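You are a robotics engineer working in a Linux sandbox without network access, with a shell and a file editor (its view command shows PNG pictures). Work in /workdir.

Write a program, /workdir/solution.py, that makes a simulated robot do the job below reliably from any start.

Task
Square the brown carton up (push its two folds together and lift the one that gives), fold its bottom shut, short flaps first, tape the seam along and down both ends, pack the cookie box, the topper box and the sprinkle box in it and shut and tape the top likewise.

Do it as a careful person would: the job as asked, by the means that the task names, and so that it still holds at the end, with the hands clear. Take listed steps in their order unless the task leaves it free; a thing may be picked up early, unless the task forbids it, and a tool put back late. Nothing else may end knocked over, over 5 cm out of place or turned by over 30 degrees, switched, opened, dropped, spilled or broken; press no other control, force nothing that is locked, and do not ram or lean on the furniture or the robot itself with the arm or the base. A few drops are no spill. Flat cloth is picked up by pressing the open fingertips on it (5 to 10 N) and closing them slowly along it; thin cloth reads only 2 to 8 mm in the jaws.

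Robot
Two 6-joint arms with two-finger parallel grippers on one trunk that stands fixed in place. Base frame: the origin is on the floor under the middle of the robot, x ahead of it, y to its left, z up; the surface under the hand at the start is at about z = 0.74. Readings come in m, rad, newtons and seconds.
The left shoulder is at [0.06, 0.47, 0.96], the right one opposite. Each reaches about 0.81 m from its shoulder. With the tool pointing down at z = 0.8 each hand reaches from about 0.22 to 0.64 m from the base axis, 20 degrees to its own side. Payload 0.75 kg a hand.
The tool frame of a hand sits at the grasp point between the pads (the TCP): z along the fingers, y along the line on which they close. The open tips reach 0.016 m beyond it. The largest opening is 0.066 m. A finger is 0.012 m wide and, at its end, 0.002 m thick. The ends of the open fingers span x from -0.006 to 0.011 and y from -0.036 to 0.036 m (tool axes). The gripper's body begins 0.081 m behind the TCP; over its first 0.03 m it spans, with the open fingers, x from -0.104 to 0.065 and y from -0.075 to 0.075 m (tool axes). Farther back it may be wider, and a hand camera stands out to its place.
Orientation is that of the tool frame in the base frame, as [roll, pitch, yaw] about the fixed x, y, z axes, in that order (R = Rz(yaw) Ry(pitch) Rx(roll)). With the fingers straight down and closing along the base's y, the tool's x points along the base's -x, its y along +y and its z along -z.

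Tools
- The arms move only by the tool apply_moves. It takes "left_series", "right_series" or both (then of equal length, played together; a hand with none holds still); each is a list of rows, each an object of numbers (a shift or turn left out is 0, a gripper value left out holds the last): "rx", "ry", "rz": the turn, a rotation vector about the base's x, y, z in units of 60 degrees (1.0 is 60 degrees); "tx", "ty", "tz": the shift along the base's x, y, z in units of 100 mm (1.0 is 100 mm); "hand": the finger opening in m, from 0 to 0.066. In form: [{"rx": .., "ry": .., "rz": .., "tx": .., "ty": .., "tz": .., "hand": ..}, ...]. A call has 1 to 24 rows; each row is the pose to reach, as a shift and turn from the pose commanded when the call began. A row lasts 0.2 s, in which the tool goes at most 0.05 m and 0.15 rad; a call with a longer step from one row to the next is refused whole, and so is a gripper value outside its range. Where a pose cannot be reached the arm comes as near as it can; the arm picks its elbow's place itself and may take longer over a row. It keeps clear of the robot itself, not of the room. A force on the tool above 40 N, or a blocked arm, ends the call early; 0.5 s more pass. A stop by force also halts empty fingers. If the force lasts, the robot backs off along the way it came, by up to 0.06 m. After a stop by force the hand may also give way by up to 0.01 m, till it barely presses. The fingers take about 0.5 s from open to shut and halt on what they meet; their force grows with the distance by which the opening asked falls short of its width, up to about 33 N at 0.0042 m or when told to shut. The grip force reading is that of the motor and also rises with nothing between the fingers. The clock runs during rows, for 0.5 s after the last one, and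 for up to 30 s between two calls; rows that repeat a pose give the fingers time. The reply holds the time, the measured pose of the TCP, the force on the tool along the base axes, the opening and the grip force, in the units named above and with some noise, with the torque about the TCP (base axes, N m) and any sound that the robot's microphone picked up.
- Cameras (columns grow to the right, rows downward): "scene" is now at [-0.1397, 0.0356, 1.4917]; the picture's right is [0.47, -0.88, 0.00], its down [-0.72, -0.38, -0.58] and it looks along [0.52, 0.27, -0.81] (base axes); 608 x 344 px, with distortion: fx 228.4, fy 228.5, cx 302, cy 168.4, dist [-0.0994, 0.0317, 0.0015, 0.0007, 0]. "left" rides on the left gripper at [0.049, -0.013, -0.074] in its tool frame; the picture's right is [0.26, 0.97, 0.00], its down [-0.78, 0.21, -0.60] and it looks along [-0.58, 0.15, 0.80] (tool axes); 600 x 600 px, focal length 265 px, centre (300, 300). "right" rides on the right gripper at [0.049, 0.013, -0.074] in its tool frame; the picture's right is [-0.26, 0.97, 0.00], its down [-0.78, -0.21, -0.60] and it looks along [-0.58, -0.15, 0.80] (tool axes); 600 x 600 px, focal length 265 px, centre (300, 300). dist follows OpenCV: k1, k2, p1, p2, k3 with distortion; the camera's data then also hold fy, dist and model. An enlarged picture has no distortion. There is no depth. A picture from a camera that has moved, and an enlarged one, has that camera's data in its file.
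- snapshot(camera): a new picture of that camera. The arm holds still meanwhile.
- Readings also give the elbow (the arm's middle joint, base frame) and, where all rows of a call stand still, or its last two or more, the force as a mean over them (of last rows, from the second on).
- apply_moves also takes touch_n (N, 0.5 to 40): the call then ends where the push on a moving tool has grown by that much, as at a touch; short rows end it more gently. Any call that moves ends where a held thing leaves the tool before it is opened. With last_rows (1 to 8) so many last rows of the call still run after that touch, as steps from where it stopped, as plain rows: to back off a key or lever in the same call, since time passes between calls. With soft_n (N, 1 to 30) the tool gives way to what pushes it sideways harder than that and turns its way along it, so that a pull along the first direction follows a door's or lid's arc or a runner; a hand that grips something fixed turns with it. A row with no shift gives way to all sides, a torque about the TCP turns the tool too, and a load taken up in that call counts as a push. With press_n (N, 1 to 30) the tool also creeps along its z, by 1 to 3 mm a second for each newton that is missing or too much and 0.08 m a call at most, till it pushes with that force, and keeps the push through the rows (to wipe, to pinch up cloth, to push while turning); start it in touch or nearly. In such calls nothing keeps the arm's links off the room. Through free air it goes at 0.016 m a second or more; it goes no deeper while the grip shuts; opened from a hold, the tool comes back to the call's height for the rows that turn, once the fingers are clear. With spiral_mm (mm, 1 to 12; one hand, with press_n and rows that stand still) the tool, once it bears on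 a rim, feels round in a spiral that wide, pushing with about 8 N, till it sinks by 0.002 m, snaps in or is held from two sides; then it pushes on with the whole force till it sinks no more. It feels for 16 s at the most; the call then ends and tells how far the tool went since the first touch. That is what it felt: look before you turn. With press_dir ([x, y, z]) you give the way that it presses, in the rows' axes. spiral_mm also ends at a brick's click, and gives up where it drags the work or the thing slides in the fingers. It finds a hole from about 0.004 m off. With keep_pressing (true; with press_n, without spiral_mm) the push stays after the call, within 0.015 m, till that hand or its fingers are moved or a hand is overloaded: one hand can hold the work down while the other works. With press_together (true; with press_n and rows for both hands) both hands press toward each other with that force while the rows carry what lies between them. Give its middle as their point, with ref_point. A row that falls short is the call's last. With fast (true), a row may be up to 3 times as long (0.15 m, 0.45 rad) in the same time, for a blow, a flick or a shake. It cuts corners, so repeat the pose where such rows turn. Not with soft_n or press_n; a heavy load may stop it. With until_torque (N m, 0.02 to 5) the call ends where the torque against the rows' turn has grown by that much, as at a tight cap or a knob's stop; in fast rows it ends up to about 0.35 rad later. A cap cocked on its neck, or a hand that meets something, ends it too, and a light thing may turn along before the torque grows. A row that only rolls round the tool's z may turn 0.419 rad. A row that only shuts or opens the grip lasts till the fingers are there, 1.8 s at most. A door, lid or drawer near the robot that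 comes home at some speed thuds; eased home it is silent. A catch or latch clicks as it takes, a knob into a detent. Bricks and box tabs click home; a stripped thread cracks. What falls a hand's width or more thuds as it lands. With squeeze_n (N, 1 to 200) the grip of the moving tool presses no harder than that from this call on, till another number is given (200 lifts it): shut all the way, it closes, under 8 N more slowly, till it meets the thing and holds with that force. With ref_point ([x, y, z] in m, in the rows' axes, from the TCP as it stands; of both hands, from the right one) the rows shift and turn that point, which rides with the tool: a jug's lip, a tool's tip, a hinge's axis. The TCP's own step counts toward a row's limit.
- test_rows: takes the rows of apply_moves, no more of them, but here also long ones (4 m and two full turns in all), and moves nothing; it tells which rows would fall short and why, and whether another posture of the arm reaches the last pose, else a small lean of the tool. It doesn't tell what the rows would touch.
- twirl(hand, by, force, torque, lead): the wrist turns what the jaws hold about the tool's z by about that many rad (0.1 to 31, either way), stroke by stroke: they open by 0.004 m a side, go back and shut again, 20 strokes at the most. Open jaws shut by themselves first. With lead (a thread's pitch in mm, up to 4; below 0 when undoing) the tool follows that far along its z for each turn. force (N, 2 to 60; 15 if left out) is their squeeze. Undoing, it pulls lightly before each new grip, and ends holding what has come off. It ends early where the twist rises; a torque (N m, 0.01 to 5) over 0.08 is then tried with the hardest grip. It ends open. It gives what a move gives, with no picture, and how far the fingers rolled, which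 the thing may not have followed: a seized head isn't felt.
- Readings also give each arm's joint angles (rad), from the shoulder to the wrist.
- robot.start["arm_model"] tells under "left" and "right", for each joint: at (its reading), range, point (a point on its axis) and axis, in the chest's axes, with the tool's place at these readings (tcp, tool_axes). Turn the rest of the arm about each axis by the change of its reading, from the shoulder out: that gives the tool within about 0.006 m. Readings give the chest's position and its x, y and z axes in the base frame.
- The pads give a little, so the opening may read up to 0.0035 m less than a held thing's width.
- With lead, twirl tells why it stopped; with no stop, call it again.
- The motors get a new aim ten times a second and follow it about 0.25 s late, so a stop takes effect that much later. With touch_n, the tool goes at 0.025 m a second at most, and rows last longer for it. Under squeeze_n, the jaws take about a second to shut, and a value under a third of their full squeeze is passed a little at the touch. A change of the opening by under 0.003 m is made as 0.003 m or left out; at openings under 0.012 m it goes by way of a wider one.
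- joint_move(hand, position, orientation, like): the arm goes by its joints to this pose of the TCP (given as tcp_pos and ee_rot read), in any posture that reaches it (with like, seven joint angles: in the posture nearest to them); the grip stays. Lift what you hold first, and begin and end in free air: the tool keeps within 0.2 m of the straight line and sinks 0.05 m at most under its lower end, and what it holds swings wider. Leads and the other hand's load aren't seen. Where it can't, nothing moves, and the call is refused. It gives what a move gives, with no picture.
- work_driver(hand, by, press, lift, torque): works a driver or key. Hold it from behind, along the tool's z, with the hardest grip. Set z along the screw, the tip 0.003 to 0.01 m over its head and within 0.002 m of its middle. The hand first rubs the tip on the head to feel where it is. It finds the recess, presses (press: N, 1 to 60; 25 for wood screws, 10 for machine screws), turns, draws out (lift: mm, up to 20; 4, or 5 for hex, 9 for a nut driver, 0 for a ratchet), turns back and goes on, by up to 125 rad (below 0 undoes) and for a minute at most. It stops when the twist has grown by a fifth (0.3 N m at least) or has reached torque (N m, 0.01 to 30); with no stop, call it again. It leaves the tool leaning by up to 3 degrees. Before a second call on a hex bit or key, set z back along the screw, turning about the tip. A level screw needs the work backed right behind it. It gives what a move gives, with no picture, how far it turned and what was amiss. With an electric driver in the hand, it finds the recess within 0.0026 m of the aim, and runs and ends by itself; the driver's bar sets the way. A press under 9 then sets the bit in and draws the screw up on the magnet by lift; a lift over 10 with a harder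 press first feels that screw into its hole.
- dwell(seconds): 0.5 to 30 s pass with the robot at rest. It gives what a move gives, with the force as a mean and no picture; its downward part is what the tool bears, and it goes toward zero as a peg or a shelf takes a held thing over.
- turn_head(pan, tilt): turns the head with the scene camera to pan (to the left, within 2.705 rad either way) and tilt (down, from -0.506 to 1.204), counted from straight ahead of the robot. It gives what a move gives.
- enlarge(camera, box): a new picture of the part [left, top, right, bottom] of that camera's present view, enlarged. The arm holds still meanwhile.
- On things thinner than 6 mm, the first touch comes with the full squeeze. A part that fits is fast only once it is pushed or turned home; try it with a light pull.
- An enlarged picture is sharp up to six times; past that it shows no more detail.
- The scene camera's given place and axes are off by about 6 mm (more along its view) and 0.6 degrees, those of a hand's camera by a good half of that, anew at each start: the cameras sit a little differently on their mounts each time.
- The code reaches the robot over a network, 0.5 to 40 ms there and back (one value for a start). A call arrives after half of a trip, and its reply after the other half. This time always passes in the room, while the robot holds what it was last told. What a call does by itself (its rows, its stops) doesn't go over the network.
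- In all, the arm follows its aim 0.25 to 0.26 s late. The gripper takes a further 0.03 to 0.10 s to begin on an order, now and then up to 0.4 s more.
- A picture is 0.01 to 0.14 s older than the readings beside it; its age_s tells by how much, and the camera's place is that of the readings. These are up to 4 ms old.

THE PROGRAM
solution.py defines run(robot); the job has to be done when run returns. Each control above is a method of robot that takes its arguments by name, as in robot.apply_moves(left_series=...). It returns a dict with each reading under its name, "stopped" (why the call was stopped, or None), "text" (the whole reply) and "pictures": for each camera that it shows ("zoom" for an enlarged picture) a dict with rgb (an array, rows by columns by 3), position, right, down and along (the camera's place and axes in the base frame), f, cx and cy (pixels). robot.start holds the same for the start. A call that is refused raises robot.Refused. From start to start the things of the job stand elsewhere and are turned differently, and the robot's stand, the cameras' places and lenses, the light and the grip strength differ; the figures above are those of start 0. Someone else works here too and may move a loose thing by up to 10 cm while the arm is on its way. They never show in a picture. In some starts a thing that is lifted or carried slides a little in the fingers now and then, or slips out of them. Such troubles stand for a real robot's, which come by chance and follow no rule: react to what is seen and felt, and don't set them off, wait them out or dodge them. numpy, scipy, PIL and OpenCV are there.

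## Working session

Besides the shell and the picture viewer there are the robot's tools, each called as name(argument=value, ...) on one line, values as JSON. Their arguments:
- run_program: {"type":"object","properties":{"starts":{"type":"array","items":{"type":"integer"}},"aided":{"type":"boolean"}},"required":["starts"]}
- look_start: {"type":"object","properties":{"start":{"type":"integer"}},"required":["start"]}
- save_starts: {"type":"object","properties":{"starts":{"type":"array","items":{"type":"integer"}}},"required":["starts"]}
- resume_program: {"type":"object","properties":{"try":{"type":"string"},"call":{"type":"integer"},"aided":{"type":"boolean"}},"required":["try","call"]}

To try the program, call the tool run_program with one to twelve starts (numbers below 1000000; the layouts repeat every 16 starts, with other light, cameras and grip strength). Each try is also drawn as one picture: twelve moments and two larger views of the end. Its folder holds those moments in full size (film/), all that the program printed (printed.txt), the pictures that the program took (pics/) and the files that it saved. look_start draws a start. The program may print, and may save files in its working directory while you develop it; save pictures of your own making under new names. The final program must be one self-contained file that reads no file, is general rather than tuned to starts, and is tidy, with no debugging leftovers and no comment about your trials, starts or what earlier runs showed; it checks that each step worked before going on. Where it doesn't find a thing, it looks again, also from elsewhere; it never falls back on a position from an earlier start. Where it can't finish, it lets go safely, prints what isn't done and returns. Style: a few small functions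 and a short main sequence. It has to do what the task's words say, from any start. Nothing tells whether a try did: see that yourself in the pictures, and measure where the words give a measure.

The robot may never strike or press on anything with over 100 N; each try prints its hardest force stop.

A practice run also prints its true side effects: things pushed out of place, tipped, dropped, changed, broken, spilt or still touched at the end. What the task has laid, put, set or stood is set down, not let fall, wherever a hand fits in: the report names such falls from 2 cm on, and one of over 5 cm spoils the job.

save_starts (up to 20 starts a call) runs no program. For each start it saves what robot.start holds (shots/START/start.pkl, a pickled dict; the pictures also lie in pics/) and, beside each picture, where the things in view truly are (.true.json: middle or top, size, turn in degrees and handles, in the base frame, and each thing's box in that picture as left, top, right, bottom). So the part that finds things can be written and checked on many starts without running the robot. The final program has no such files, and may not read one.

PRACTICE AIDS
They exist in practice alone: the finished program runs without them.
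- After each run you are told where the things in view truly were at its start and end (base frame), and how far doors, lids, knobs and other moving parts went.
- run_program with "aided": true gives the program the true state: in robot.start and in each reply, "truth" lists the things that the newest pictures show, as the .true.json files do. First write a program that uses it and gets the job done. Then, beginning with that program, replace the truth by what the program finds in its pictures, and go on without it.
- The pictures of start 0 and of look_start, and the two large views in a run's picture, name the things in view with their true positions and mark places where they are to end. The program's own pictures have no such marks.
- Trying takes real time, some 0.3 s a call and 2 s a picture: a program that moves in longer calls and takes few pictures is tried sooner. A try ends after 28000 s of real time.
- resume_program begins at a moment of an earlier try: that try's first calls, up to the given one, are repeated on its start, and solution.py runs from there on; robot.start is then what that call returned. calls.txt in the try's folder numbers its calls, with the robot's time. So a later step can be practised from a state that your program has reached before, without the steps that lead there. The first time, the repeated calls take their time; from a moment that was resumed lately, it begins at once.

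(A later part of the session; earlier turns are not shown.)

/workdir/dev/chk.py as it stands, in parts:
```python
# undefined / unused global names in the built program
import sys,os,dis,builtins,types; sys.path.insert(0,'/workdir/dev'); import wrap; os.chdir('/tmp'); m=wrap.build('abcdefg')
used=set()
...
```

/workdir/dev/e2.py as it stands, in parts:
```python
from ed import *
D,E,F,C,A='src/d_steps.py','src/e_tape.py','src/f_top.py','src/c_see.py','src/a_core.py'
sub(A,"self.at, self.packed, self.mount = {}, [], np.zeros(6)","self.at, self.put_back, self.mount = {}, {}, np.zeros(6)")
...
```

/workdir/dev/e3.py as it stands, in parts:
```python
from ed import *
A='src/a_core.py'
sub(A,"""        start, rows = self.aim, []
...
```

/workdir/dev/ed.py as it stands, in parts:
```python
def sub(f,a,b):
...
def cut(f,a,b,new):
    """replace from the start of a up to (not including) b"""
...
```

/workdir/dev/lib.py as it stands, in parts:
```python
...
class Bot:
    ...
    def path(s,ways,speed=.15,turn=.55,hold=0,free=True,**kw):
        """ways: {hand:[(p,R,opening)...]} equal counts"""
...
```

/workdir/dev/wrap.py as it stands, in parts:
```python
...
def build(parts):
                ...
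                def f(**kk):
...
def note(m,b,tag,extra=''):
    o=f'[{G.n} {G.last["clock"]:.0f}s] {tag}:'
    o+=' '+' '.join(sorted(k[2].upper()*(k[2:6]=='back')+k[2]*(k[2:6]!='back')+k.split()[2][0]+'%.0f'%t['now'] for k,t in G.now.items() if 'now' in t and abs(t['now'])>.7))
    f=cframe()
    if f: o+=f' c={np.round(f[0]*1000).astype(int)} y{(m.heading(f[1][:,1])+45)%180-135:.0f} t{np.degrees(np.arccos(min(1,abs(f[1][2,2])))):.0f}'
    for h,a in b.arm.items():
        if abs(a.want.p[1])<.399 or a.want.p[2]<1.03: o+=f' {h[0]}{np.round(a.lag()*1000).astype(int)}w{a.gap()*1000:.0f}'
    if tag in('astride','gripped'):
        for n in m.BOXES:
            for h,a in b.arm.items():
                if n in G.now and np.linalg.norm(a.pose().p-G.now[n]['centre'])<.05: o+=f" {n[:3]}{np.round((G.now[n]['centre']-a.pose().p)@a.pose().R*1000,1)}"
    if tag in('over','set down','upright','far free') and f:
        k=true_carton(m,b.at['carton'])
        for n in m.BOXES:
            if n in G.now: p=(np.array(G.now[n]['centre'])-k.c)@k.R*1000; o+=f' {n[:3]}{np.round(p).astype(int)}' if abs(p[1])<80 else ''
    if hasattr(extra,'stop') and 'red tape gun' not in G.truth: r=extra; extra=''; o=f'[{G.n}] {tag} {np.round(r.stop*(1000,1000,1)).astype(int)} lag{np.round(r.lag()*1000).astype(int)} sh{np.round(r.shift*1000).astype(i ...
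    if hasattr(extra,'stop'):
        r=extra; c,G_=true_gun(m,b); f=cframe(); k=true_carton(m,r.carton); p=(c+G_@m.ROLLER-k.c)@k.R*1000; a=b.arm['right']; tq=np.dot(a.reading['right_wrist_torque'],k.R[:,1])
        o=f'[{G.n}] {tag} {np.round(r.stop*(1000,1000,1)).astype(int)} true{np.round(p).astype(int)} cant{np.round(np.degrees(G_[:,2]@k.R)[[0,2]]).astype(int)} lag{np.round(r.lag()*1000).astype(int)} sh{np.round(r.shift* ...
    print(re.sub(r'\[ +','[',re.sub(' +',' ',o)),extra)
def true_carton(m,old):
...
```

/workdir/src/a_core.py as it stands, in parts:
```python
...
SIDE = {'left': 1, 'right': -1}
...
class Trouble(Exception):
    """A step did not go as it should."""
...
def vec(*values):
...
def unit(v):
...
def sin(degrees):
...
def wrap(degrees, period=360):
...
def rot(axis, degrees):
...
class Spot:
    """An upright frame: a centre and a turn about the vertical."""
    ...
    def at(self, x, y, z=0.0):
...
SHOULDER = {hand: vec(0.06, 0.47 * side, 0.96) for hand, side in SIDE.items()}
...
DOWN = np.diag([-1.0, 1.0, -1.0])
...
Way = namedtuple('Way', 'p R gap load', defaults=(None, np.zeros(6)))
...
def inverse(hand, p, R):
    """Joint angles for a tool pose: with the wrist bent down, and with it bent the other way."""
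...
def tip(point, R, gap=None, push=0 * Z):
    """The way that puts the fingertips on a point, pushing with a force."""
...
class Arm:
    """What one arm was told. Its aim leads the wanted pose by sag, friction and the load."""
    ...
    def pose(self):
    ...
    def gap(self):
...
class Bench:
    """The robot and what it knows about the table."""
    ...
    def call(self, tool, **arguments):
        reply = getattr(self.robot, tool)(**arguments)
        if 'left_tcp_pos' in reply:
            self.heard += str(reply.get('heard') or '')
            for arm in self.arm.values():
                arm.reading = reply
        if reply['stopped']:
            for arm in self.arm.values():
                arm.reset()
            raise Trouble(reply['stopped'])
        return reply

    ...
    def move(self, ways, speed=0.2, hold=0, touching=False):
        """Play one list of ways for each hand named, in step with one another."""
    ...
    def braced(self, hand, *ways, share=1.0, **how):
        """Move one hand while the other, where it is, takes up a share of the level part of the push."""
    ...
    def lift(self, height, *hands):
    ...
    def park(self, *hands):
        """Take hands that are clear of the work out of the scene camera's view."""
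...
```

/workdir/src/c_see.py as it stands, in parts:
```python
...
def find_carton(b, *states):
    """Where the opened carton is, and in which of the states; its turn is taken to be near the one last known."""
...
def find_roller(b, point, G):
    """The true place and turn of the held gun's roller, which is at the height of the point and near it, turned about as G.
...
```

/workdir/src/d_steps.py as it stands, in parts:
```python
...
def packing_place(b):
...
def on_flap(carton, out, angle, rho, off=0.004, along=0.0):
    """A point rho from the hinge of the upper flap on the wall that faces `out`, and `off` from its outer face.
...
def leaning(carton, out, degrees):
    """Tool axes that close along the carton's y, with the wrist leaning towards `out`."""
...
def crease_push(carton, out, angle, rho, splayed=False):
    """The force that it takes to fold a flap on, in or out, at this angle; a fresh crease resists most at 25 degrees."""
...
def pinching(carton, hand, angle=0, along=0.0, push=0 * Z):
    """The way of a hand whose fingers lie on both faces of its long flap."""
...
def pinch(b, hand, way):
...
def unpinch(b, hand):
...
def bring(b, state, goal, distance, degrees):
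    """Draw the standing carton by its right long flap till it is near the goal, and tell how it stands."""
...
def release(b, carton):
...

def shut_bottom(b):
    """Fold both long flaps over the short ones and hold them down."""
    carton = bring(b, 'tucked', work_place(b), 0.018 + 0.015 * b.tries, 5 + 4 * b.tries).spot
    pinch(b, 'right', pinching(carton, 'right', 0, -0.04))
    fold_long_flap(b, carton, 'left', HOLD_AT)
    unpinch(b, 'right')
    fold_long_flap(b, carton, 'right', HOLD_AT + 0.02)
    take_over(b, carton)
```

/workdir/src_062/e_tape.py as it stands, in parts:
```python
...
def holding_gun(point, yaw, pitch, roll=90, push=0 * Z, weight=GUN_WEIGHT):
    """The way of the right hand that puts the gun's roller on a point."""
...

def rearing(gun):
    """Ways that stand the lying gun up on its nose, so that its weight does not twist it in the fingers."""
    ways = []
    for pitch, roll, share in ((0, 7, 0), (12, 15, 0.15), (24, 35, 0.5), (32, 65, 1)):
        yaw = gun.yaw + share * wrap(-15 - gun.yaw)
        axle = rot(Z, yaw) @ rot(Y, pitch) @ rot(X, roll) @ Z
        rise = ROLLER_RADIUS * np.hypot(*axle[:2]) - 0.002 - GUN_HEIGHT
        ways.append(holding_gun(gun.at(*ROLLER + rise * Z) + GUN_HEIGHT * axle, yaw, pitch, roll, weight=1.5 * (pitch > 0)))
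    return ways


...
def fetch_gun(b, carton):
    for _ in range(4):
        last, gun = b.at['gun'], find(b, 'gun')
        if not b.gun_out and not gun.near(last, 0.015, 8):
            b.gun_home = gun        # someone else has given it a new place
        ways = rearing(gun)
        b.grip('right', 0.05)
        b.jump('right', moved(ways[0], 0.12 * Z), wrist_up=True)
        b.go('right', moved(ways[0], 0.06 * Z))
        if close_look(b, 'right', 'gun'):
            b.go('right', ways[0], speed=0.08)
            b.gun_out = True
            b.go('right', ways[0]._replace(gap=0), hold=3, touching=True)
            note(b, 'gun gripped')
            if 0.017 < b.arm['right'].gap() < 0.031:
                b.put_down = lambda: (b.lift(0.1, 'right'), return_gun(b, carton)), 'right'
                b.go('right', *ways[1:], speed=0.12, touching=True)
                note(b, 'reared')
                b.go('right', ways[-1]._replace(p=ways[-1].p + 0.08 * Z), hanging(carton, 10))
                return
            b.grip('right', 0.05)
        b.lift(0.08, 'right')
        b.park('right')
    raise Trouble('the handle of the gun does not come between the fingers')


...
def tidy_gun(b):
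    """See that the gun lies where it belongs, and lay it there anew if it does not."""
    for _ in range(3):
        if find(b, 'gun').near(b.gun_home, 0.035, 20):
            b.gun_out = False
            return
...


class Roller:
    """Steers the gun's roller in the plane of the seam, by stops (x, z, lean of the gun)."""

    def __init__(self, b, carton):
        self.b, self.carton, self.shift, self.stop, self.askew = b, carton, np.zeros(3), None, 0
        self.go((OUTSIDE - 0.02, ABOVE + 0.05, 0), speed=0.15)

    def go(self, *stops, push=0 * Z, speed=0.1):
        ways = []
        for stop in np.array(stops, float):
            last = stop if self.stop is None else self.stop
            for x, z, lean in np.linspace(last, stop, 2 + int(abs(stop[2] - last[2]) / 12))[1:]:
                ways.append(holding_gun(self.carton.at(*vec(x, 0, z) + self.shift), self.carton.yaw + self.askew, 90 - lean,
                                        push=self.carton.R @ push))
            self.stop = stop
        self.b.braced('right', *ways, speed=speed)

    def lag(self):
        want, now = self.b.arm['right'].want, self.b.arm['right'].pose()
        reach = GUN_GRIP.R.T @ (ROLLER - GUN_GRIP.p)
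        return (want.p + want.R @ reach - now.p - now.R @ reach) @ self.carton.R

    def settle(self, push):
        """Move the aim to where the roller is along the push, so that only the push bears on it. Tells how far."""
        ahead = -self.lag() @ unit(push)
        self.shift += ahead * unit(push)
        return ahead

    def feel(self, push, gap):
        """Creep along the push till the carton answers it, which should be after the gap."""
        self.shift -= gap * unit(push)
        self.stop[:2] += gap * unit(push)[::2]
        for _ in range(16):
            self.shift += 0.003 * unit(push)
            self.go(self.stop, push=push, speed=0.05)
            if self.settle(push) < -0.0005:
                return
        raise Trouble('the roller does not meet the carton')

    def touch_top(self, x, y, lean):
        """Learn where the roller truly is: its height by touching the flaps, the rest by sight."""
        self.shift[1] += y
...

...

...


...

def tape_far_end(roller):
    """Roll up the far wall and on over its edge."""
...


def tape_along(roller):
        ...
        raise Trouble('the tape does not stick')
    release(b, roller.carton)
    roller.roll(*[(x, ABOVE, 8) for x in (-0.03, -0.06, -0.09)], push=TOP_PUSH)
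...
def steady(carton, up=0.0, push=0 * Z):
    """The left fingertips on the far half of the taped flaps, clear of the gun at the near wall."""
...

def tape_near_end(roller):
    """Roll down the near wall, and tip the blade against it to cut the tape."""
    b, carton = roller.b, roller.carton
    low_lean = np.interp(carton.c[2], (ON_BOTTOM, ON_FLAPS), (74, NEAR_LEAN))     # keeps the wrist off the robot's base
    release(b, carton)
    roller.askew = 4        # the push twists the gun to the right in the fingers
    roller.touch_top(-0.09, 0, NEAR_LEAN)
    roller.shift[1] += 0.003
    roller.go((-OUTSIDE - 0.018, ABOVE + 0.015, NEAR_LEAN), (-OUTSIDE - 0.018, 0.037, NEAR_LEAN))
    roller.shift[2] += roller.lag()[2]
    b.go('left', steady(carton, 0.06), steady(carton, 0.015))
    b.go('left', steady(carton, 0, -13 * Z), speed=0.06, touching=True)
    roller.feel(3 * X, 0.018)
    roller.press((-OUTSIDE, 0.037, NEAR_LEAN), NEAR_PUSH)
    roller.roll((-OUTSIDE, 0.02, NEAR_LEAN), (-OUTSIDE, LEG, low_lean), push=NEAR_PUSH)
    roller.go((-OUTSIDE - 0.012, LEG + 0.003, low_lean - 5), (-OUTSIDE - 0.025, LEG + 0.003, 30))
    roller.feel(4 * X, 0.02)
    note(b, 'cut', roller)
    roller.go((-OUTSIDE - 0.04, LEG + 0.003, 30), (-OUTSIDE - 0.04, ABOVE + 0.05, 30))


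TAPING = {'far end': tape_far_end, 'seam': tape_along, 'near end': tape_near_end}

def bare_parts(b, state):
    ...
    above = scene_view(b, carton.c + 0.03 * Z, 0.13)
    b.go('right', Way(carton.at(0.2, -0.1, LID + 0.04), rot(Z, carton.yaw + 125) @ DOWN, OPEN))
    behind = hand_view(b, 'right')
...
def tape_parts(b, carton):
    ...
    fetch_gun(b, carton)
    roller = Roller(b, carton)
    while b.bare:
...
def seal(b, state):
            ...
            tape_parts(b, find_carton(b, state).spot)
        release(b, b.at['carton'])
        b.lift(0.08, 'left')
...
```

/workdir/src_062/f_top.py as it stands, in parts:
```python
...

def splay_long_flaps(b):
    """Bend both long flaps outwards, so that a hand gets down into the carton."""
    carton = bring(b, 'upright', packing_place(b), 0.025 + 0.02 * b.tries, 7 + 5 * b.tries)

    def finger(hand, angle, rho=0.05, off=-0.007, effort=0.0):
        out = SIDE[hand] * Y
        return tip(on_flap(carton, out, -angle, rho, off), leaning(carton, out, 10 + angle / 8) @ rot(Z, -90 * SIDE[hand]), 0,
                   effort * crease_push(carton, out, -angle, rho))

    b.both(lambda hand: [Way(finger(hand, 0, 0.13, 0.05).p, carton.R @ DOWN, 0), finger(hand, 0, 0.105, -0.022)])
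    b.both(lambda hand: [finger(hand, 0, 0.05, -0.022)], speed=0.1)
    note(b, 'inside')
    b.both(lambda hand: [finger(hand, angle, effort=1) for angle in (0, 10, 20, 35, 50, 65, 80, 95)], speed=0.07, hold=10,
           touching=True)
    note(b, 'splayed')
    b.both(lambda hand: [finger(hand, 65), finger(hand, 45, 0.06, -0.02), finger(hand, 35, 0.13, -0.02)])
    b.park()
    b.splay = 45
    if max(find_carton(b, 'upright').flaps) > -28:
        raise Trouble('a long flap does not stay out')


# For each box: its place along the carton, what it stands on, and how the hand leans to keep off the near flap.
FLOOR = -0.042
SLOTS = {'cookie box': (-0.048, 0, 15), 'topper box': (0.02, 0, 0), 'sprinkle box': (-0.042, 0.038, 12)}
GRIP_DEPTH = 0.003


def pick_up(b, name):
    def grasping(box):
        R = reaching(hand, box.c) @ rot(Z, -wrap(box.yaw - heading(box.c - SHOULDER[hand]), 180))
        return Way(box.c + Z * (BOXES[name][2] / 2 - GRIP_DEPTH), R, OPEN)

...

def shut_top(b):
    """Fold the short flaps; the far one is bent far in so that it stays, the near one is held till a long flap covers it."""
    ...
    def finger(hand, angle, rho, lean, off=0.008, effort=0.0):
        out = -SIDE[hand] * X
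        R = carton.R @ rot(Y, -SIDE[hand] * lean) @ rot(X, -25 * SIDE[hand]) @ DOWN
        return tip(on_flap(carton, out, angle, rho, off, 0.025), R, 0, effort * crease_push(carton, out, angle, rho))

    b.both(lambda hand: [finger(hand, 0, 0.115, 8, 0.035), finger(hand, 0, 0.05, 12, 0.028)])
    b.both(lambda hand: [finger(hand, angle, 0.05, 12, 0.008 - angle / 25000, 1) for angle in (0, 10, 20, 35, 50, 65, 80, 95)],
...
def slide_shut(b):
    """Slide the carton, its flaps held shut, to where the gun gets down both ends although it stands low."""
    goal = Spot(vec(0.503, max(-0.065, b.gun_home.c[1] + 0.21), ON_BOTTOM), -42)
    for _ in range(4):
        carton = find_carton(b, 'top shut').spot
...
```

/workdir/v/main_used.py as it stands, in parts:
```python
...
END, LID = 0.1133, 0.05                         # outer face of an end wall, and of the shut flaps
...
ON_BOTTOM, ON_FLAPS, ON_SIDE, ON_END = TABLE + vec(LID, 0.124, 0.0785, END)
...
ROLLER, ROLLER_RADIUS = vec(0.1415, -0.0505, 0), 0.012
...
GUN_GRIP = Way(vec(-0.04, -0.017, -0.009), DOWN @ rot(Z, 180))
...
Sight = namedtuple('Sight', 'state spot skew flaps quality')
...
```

run_program(starts=[43], aided=true)

```text
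start 43: the program ran to its end; ended at 36 s after 20 calls; force stops 1, the hardest at 64 N; side effects: none; picture: runs/065_start43/film.png
truly, at the start (base frame, m): brown carton middle [0.423, 0.14, 0.742], turned -90.0 degrees; cookie box middle [0.619, 0.215, 0.759], turned -132.0 degrees; brown carton inside top [0.381, 0.14, 0.818], turned -90.0 degrees; topper box middle [0.625, 0.426, 0.757], turned 88.0 degrees; sprinkle box middle [0.505, -0.179, 0.758], turned 169.0 degrees; brown carton back bottom flap middle [0.337, -0.01, 0.751], turned to 0.0 degrees (shut 90.0, open 0.0); brown carton back wall middle [0.423, -0.01, 0.751], turned to 178.0 degrees (shut 90.0, open 0.0); brown carton back top flap middle [0.509, -0.01, 0.751], turned to 0.0 degrees (shut 90.0, open 0.0); brown carton left wall middle [0.423, 0.175, 0.748], turned to 2.0 degrees (shut 90.0, open 0.0); brown carton left bottom flap middle [0.341, 0.175, 0.748], turned to 0.0 degrees (shut 90.0, open 0.0); brown carton left top flap middle [0.505, 0.175, 0.748], turned to 0.0 degrees (shut 90.0, open 0.0); brown carton front bottom flap middle [0.337, 0.14, 0.742], turned to 0.0 degrees (shut 90.0, open 0.0); brown carton front top flap middle [0.509, 0.14, 0.742], turned to 0.0 degrees (shut 90.0, open 0.0); red tape gun middle [0.452, -0.321, 0.769], turned 10.0 degrees
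truly, at the end (base frame, m): brown carton middle [0.423, 0.14, 0.742], turned -90.0 degrees; cookie box middle [0.619, 0.215, 0.759], turned -132.0 degrees; brown carton inside top [0.381, 0.14, 0.818], turned -90.0 degrees; topper box middle [0.625, 0.426, 0.757], turned 88.0 degrees; sprinkle box middle [0.505, -0.179, 0.758], turned 169.0 degrees; brown carton left top flap middle [0.505, 0.175, 0.748], turned to 0.0 degrees (shut 90.0, open 0.0); brown carton left wall middle [0.423, 0.175, 0.748], turned to 2.0 degrees (shut 90.0, open 0.0); brown carton right bottom flap middle [0.341, -0.045, 0.744], turned to -0.0 degrees (shut 90.0, open 0.0); brown carton front top flap middle [0.509, 0.14, 0.742], turned to 0.0 degrees (shut 90.0, open 0.0); brown carton back bottom flap middle [0.337, -0.01, 0.751], turned to 0.0 degrees (shut 90.0, open 0.0); red tape gun middle [0.452, -0.321, 0.769], turned 10.0 degrees; brown carton left bottom flap middle [0.341, 0.175, 0.748], turned to 0.0 degrees (shut 90.0, open 0.0); brown carton front bottom flap middle [0.337, 0.14, 0.742], turned to 0.0 degrees (shut 90.0, open 0.0); brown carton back wall middle [0.423, -0.01, 0.751], turned to 178.0 degrees (shut 90.0, open 0.0); brown carton back top flap middle [0.509, -0.01, 0.751], turned to 0.0 degrees (shut 90.0, open 0.0); small dropper bottle middle [0.358, -0.529, 0.773], turned -115.0 degrees
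truly, parts that move: brown carton back bottom flap turns from 90 (shut) to 0 (open) degrees: 0 at the start, 0 to 0 on the way, 0 at the end; brown carton back wall turns from 90 (shut) to 0 (open) degrees: 178 at the start, 178 to 178 on the way, 178 at the end; brown carton back top flap turns from 90 (shut) to 0 (open) degrees: 0 at the start, 0 to 0 on the way, 0 at the end; brown carton left wall turns from 90 (shut) to 0 (open) degrees: 2 at the start, 2 to 2 on the way, 2 at the end; brown carton left bottom flap turns from 90 (shut) to 0 (open) degrees: 0 at the start, 0 to 0 on the way, 0 at the end; brown carton left top flap turns from 90 (shut) to 0 (open) degrees: 0 at the start, 0 to 0 on the way, 0 at the end; brown carton front bottom flap turns from 90 (shut) to 0 (open) degrees: 0 at the start, 0 to 0 on the way, 0 at the end; brown carton front top flap turns from 90 (shut) to 0 (open) degrees: 0 at the start, 0 to 0 on the way, 0 at the end
left out L [480.3 199.5 904.2] aim [482.9 195.9 909.2] R [ 297.9 -400.8 1050.7] aim [ 297.1 -402.1 1049.4]
jumped L [480.6 198.8 903.9] aim [482.9 195.9 909.2] R [ 319.7 -362.7  919.7] aim [ 325.5 -363.   924.6]
gripped L [480.8 198.4 903.9] aim [482.9 195.9 909.2] R [ 325.9 -363.3  803. ] aim [ 326.5 -361.9  805. ]
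slipped L [480.9 198.3 903.8] aim [482.9 195.9 909.2] R [ 328.1 -363.7  954.1] aim [ 331.5 -361.1  964.5]
dwelt L [480.8 198.3 903.9] aim [482.9 195.9 909.2] R [ 328.6 -363.8  954.8] aim [ 331.5 -361.1  964.5]
parked L [480.9 198.1 903.7] aim [482.9 195.9 909.2] R [ 294.9 -400.7 1035.2] aim [ 297.6 -401.  1042.7]
left again L [480.9 198.1 903.7] aim [482.9 195.9 909.2] R [ 294.9 -400.9 1035.4] aim [ 297.6 -401.  1042.7]
over L [480.9 198.  903.6] aim [482.9 195.9 909.2] R [ 299.8 -199.7  801.3] aim [ 303.5 -193.1  805.9]
stopped in row 8 (right hand): the force on the tool passed its limit at 64 N (the readings are from after the stop); the commanded pose is now the me
force L [480.5 198.3 903.5] aim [480.5 198.3 903.5] R [ 299.3 -201.9  756.1] aim [ 299.3 -201.9  756.1]
dwelt L [480.5 198.2 903.6] aim [480.5 198.3 903.5] R [ 299.  -201.5  756. ] aim [ 299.3 -201.9  756.1]
left again L [480.4 198.1 903.6] aim [480.4 201.2 904. ] R [ 299.  -201.4  756. ] aim [ 299.3 -201.9  756.1]
over L [480.3 198.2 903.5] aim [480.4 201.2 904. ] R [ 304.  -195.6  804.1] aim [ 305.4 -192.5  812.7]
```

```bash
cd /workdir/dev; python - <<'E'
from ed import *
sub('src/a_core.py','''            for arm in self.arm.values():
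                arm.reset()
''','''            for hand, arm in self.arm.items():
                if hand in (*re.findall('left|right', reply['stopped']), arguments.get('hand')) or hand + '_series' in arguments:
                    arm.reset()
''')
cut('src/e_tape.py','class Roller:','def tape_far_end','''class Roller:
    """Steers the gun's roller in the plane of the seam, by stops (x, z, lean of the gun)."""

    def __init__(self, b):
        self.b, self.stop, self.askew = b, None, 0
        self.shift, self.aside = np.zeros(3), 0         # the aim less the true place; how far it leads sideways
        self.go((OUTSIDE - 0.02, ABOVE + 0.05, 0), speed=0.15)

    def go(self, *stops, push=0 * Z, speed=0.1):
        ways, carton = [], self.b.at['carton']
        for stop in np.array(stops, float):
            last = stop if self.stop is None else self.stop
            for x, z, lean in np.linspace(last, stop, 2 + int(abs(stop[2] - last[2]) / 12))[1:]:
                ways.append(holding_gun(carton.at(*vec(x, self.aside, z) + self.shift), carton.yaw + self.askew, 90 - lean,
                                        push=carton.R @ push))
            self.stop = stop
        self.b.braced('right', *ways, share=0.55, speed=speed)

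    def lag(self):
        arm = self.b.arm['right']
        return (roller_at(arm.want) - roller_at(arm.pose())) @ self.b.at['carton'].R

    def settle(self, push, least=-1.0):
        """Move the aim to where the roller is along the push, so that only the push bears on it. Tells how far."""
        ahead = max(least, -self.lag() @ unit(push))
        self.shift += ahead * unit(push)
        return ahead

    def feel(self, push, gap):
        """Creep along the push till the carton answers it, which should be after the gap. The arm is slow to start."""
        self.shift -= gap * unit(push)
        self.stop[:2] += gap * unit(push)[::2]
        for step in range(16):
            self.shift += 0.003 * unit(push)
            self.go(self.stop, push=push, speed=0.05)
            if self.settle(push, -1 if step > 1 else 0) < -0.0005:
                return
        raise Trouble('the roller does not meet the carton')

    def touch_top(self, x, y, lean):
        """Learn where the roller truly is: its height by touching the flaps, the rest by sight. Tells its turn off the seam."""
        self.aside = y
        self.go((x, ABOVE + 0.02, lean))
        self.feel(-2.5 * Z, 0.02)
        now = self.b.arm['right'].pose()
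        found, G = find_roller(self.b, self.b.at['carton'].at(x, y, ABOVE), now.R @ GUN_GRIP.R.T)
        note(self.b, 'felt top', self)
        self.shift[:2], self.aside = ((roller_at(now) - found) @ self.b.at['carton'].R)[:2], 0
        self.go((x, ABOVE + 0.015, lean))
        return np.degrees(G[:, 2] @ self.b.at['carton'].R[:, 0])

    def bear(self, stop, push):
        """Go to a stop under a push, and tell how far the roller sank along it. Count the tape that was heard coming off."""
        self.go(stop, push=push, speed=0.04)
        self.b.rips += 'rip' in self.b.heard
        note(self.b, 'bear', self)
        self.aside = np.clip(self.lag()[1], -0.008, 0.008)
        return self.settle(push)

    def press(self, stop, push):
        """Bear on the carton with the push, till the roller sinks no farther."""
        if not any(self.bear(stop, push) < 0.005 for _ in range(4)):
            raise Trouble('the roller finds nothing to bear on')

    def roll(self, *stops, push):
        if any(abs(self.bear(stop, push)) > 0.02 for stop in stops):
            raise Trouble('the roller has left the face of the carton')


OUTSIDE, ABOVE, LEG = END + ROLLER_RADIUS, LID + ROLLER_RADIUS, 0.002      # the roller's x at a wall, its z on top and lowest
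FAR_LEAN, NEAR_LEAN, FAR_PUSH, TOP_PUSH, NEAR_PUSH = -52, 80, -7.5 * X, -8 * Z, 6.5 * X


''')
sub('src/e_tape.py','''def rearing(gun):''','''def roller_at(way):
    return way.p + way.R @ GUN_GRIP.R.T @ (ROLLER - GUN_GRIP.p)


def rearing(gun):''')
sub('src/e_tape.py',"release(b, roller.carton)","release(b, b.at['carton'])")
cut('src/e_tape.py','def tape_near_end','TAPING =','''def tape_near_end(roller):
    """Roll down the near wall, and tip the blade against it to cut the tape."""
    b, carton = roller.b, roller.b.at['carton']
    low_lean = np.interp(carton.c[2], (ON_BOTTOM, ON_FLAPS), (74, NEAR_LEAN))     # keeps the wrist off the robot's base
    release(b, carton)
    roller.askew = 4        # the push twists the gun to the right in the fingers
    roller.askew += np.clip(4 - roller.touch_top(-0.09, 0, NEAR_LEAN), -5, 5)
    roller.shift[1] += 0.006
    roller.go((-OUTSIDE - 0.012, ABOVE + 0.015, NEAR_LEAN), (-OUTSIDE - 0.012, 0.042, NEAR_LEAN))
    b.go('left', steady(carton, 0.06), steady(carton, 0.015))
    b.go('left', steady(carton, 0, -13 * Z), speed=0.06, touching=True)
    roller.feel(3 * X, 0.012)
    roller.press((-OUTSIDE, 0.042, NEAR_LEAN), NEAR_PUSH)
    roller.roll((-OUTSIDE, 0.045, NEAR_LEAN), (-OUTSIDE, 0.024, NEAR_LEAN), (-OUTSIDE, LEG + 0.002, low_lean), push=NEAR_PUSH)
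    roller.go((-OUTSIDE - 0.012, LEG + 0.003, low_lean - 5), (-OUTSIDE - 0.025, LEG + 0.003, 30))
    roller.feel(4 * X, 0.02)
    note(b, 'cut', roller)
    roller.go((-OUTSIDE - 0.04, LEG + 0.003, 30), (-OUTSIDE - 0.04, ABOVE + 0.05, 30))


''')
sub('src/e_tape.py',"carton.at(0.2, -0.1, LID + 0.04)","carton.at(0.19, -0.105, LID + 0.04)")
sub('src/e_tape.py',"roller = Roller(b, carton)","roller = Roller(b)")
sub('src/e_tape.py',"""    for _ in range(3):
        if b.bare:""","""    for _ in range(4):
        if b.bare:""")
cut('src/f_top.py','def splay_long_flaps(b):','# For each box','''def splay_long_flaps(b):
    """Bend both long flaps outwards, so that a hand gets down into the carton. The left one is pinched, which steadies it."""
    sight = bring(b, 'upright', packing_place(b), 0.025 + 0.02 * b.tries, 7 + 5 * b.tries)
    carton, start = sight.spot, sight.flaps[0] if sight.flaps[0] < -12 else 0

    def finger(angle, rho=0.055, off=-0.007, effort=0.0):
        return tip(on_flap(carton, -Y, angle, rho, off), leaning(carton, -Y, 10 - angle / 8) @ rot(Z, 90), 0,
                   effort * crease_push(carton, -Y, angle, rho))

    def pinched(angle):
        return pinching(carton, 'left', min(start, angle * 0.85), push=crease_push(carton, Y, angle, 0.058))

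    pinch(b, 'left', pinched(0))
    b.go('right', Way(finger(0, 0.13, 0.05).p, carton.R @ DOWN, 0), finger(0, 0.105, -0.02))
    b.go('right', finger(0, 0.055, -0.02), speed=0.1)
    note(b, 'inside')
    angles = (0, -10, -20, -35, -50, -65, -80, -95)
    b.move({'left': [pinched(angle) for angle in angles], 'right': [finger(angle, effort=1) for angle in angles]},
           speed=0.07, hold=15, touching=True)
    note(b, 'splayed')
    b.move({'left': [pinching(carton, 'left', angle) for angle in (-65, -50)], 'right': [finger(-65), finger(-45, 0.06, -0.02)]},
           speed=0.1, touching=True)
    unpinch(b, 'left')
    b.go('right', finger(-35, 0.13, -0.02))
    b.lift(0.08, 'left')
    b.park()
    b.splay = 45
    if max(find_carton(b, 'upright').flaps) > -28:
        raise Trouble('a long flap does not stay out')


''')
sub('src/f_top.py','''        R = carton.R @ rot(Y, -SIDE[hand] * lean) @ rot(X, -25 * SIDE[hand]) @ DOWN
''','''        sideways = np.interp(angle, (20, 80), (40, 25)) if hand == 'right' else -25
        R = carton.R @ rot(Y, -SIDE[hand] * lean) @ rot(X, sideways) @ DOWN
''')
sub('src/f_top.py',"[finger(hand, 0, 0.115, 8, 0.035), finger(hand, 0, 0.05, 12, 0.028)]","[finger(hand, 0, 0.105, 2, 0.03), finger(hand, 0, 0.05, 10, 0.026)]")
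sub('src/f_top.py',"""    goal = Spot(vec(0.503, max(-0.065, b.gun_home.c[1] + 0.21), ON_BOTTOM), -42)
""","""    y = max(-0.065, b.gun_home.c[1] + 0.21)
    goal = Spot(vec(0.505, y, ON_BOTTOM), np.interp(y, (-0.065, 0), (-53, -44)))
""")
sub('dev/wrap.py',"k=true_carton(m,r.carton)","r.carton=b.at['carton']; k=true_carton(m,r.carton)")
sub('dev/wrap.py'," sh{np.round(r.shift*1000).astype(int)} Tq"," sh{np.round(r.shift*1000).astype(int)}{r.aside*1000:+.0f} Tq")
E
cd ..; python dev/chk.py
cat > dev/dry.py <<'E'
"""kinematic dry run of steps over a range of places: worst wrist reach, elbow, joint limits, keep-out"""
import sys,os,types,itertools; sys.path.insert(0,'/workdir/dev')
import numpy as np,wrap
os.chdir('/tmp'); m=wrap.build('abcdefg'); np.set_printoptions(precision=3,suppress=True,linewidth=170)
JR=np.array([[-3.054, 3.054], [-1.815, 1.2217], [0.035, 3.107],[-3.054, 3.054], [-1.8326, 2.199], [-3.054, 3.054]])
m.note=lambda b,t,*a: setattr(W,'tag',t); m.seen=lambda *a:None
W=types.SimpleNamespace(worst={},tag='',case=None,gap={})
def rec(k,v,way):
    key=(W.step,k)
    if v>W.worst.get(key,(-9,))[0]: W.worst[key]=(v,W.tag,W.case,way.p)
lead=m.Arm.lead
def lead2(a,way,q=None):
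    r=lead(a,way,q); q=a.q; h=a.hand[0]; wr=way.p-m.WRIST*way.R[:,2]
    rec(h+' wrist',np.linalg.norm(wr-m.SHOULDER[a.hand])-.585,way)
    if h=='l': rec('l elbow',.47-.3059*np.sin(q[1]+.1974)*np.sin(q[0])-.53,way)
    rec(h+' limit',.03-min((q-JR[:,0]).min(),(JR[:,1]-q).min()),way); rec(h+' sing',.2-abs(q[4]),way)
    wr=r.p-m.WRIST*r.R[:,2]; rec(h+' wristlow',np.interp(wr[0],(.17,.19,.21,.23,.26),(.865,.85,.835,.825,.7))-wr[2],way)
    for s in(-1,1):
        p=r.p+r.R@m.vec(0,s*.075,-.097); rec(h+' rail',min(.2-p[0],.83-p[2]),way); rec(h+' railtable',.79-(way.p+way.R@m.vec(0,s*.075,-.097))[2],way)
    return r
m.Arm.lead=lead2; m.Arm.pose=lambda a:a.want; m.Arm.gap=lambda a:W.gap.get('g',.003)
m.Bench.call=lambda b,*a,**k:{}; m.Bench.expect_near=lambda *a:None
def reset(a):
    a.want=a.aim=m.Way(m.vec(.3,.4*m.SIDE[a.hand],1.04),m.DOWN); a.q=m.inverse(a.hand,a.want.p,a.want.R)[0]; a.sense=np.zeros(6)
m.Arm.reset=reset
def bench(edge,gun):
    b=m.Bench(types.SimpleNamespace(start={})); b.edge=edge; b.gun_home=b.at['gun']=m.Spot(m.vec(gun[0],gun[1],.769),gun[2]); b.gun_out=False; b.rips=9; return b
def report():
    for k,v in sorted(W.worst.items()):
        if v[0]>-.004: print(k,'%.3f'%v[0],*v[1:])
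m.find_carton=lambda b,*s:m.Sight(s[0],b.at['carton'],0,(-b.splay,-b.splay),1)
m.bring=lambda b,s,*a:m.find_carton(b,s)
m.find=lambda b,n:b.at[n]; m.close_look=lambda b,h,n:b.at[n]; m.seen_inside=lambda *a:True; m.scene_view=m.hand_view=lambda *a:None; m.shows_tape=lambda *a:True
m.find_roller=lambda b,p,G:(p+b.at['carton'].R@m.vec(.009*(G[2,0]>-.5),0,0),G)
def feel(r,push,gap): r.stop[:2]+=gap*m.unit(push)[::2]; r.go(r.stop,push=push)
m.Roller.feel=feel
LAY=[(.212,(.415,-.276,-1)),(.3,(.54,-.333,7)),(.24,(.539,-.26,26)),(.216,(.412,-.208,0)),(.29,(.45,-.21,10))]
def cases(step,place,f,d=.015,a=4):
    for (edge,gun),(dx,dy,da) in itertools.product(LAY,((0,0,0),(d,d,a),(d,d,-a),(-d,d,0),(-d,-d,a),(d,-d,0))):
        b=bench(edge,gun); p=place(b); b.at['carton']=m.Spot(p.c+m.vec(dx,dy,0),p.yaw+da); W.step,W.tag,W.case=step,'',(edge,gun[1],dx,dy,da); f(b)
E
cat > dev/dry1.py <<'E'
from dry import *
def top(b):
    y=max(-0.065,b.gun_home.c[1]+.21); return m.Spot(m.vec(.505,y,.79),np.interp(y,(-.065,0),(-53,-44)))
def seal(b): W.gap['g']=.022; b.bare=list(m.TAPING); m.seal(b,'x'); W.gap.clear()
cases('splay',m.packing_place,m.splay_long_flaps)
def st(b): b.splay=45; m.shut_top(b)
cases('shut_top',m.packing_place,st)
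cases('shut_bottom',m.work_place,m.shut_bottom,.012)
cases('tape',m.work_place,seal,.012)
cases('tape2',top,seal,.007,3)
report()
E
cd dev; time python dry1.py
```

```text
undefined []
unused ['JOINT_RANGE', 'run'] []
1694 lines
('shut_bottom', 'r wrist') 0.016  (0.29, -0.21, 0.012, 0.012, -4) [ 0.323 -0.008  1.04 ]
('shut_top', 'r sing') 0.065 far free (0.216, -0.208, 0.015, 0.015, -4) [ 0.297 -0.053  0.889]
('shut_top', 'r wrist') 0.015  (0.3, -0.333, 0.015, 0.015, 4) [0.469 0.037 0.862]
('splay', 'l railtable') 0.001 inside (0.212, -0.276, 0, 0, 0) [0.396 0.147 0.847]
('tape', 'r wrist') 0.025 cut (0.29, -0.21, 0.012, 0.012, 4) [ 0.531 -0.134  0.954]
('tape2', 'l wrist') 0.034  (0.212, -0.276, 0.007, 0.007, -3) [0.593 0.09  0.957]
('tape2', 'r limit') 0.042 felt top (0.216, -0.208, 0.007, 0.007, 3) [ 0.751 -0.187  0.877]
('tape2', 'r wrist') 0.021 cut (0.216, -0.208, 0.007, 0.007, 3) [ 0.587 -0.195  0.88 ]
real	0m32.152s
user	0m31.232s
sys	0m0.076s
```

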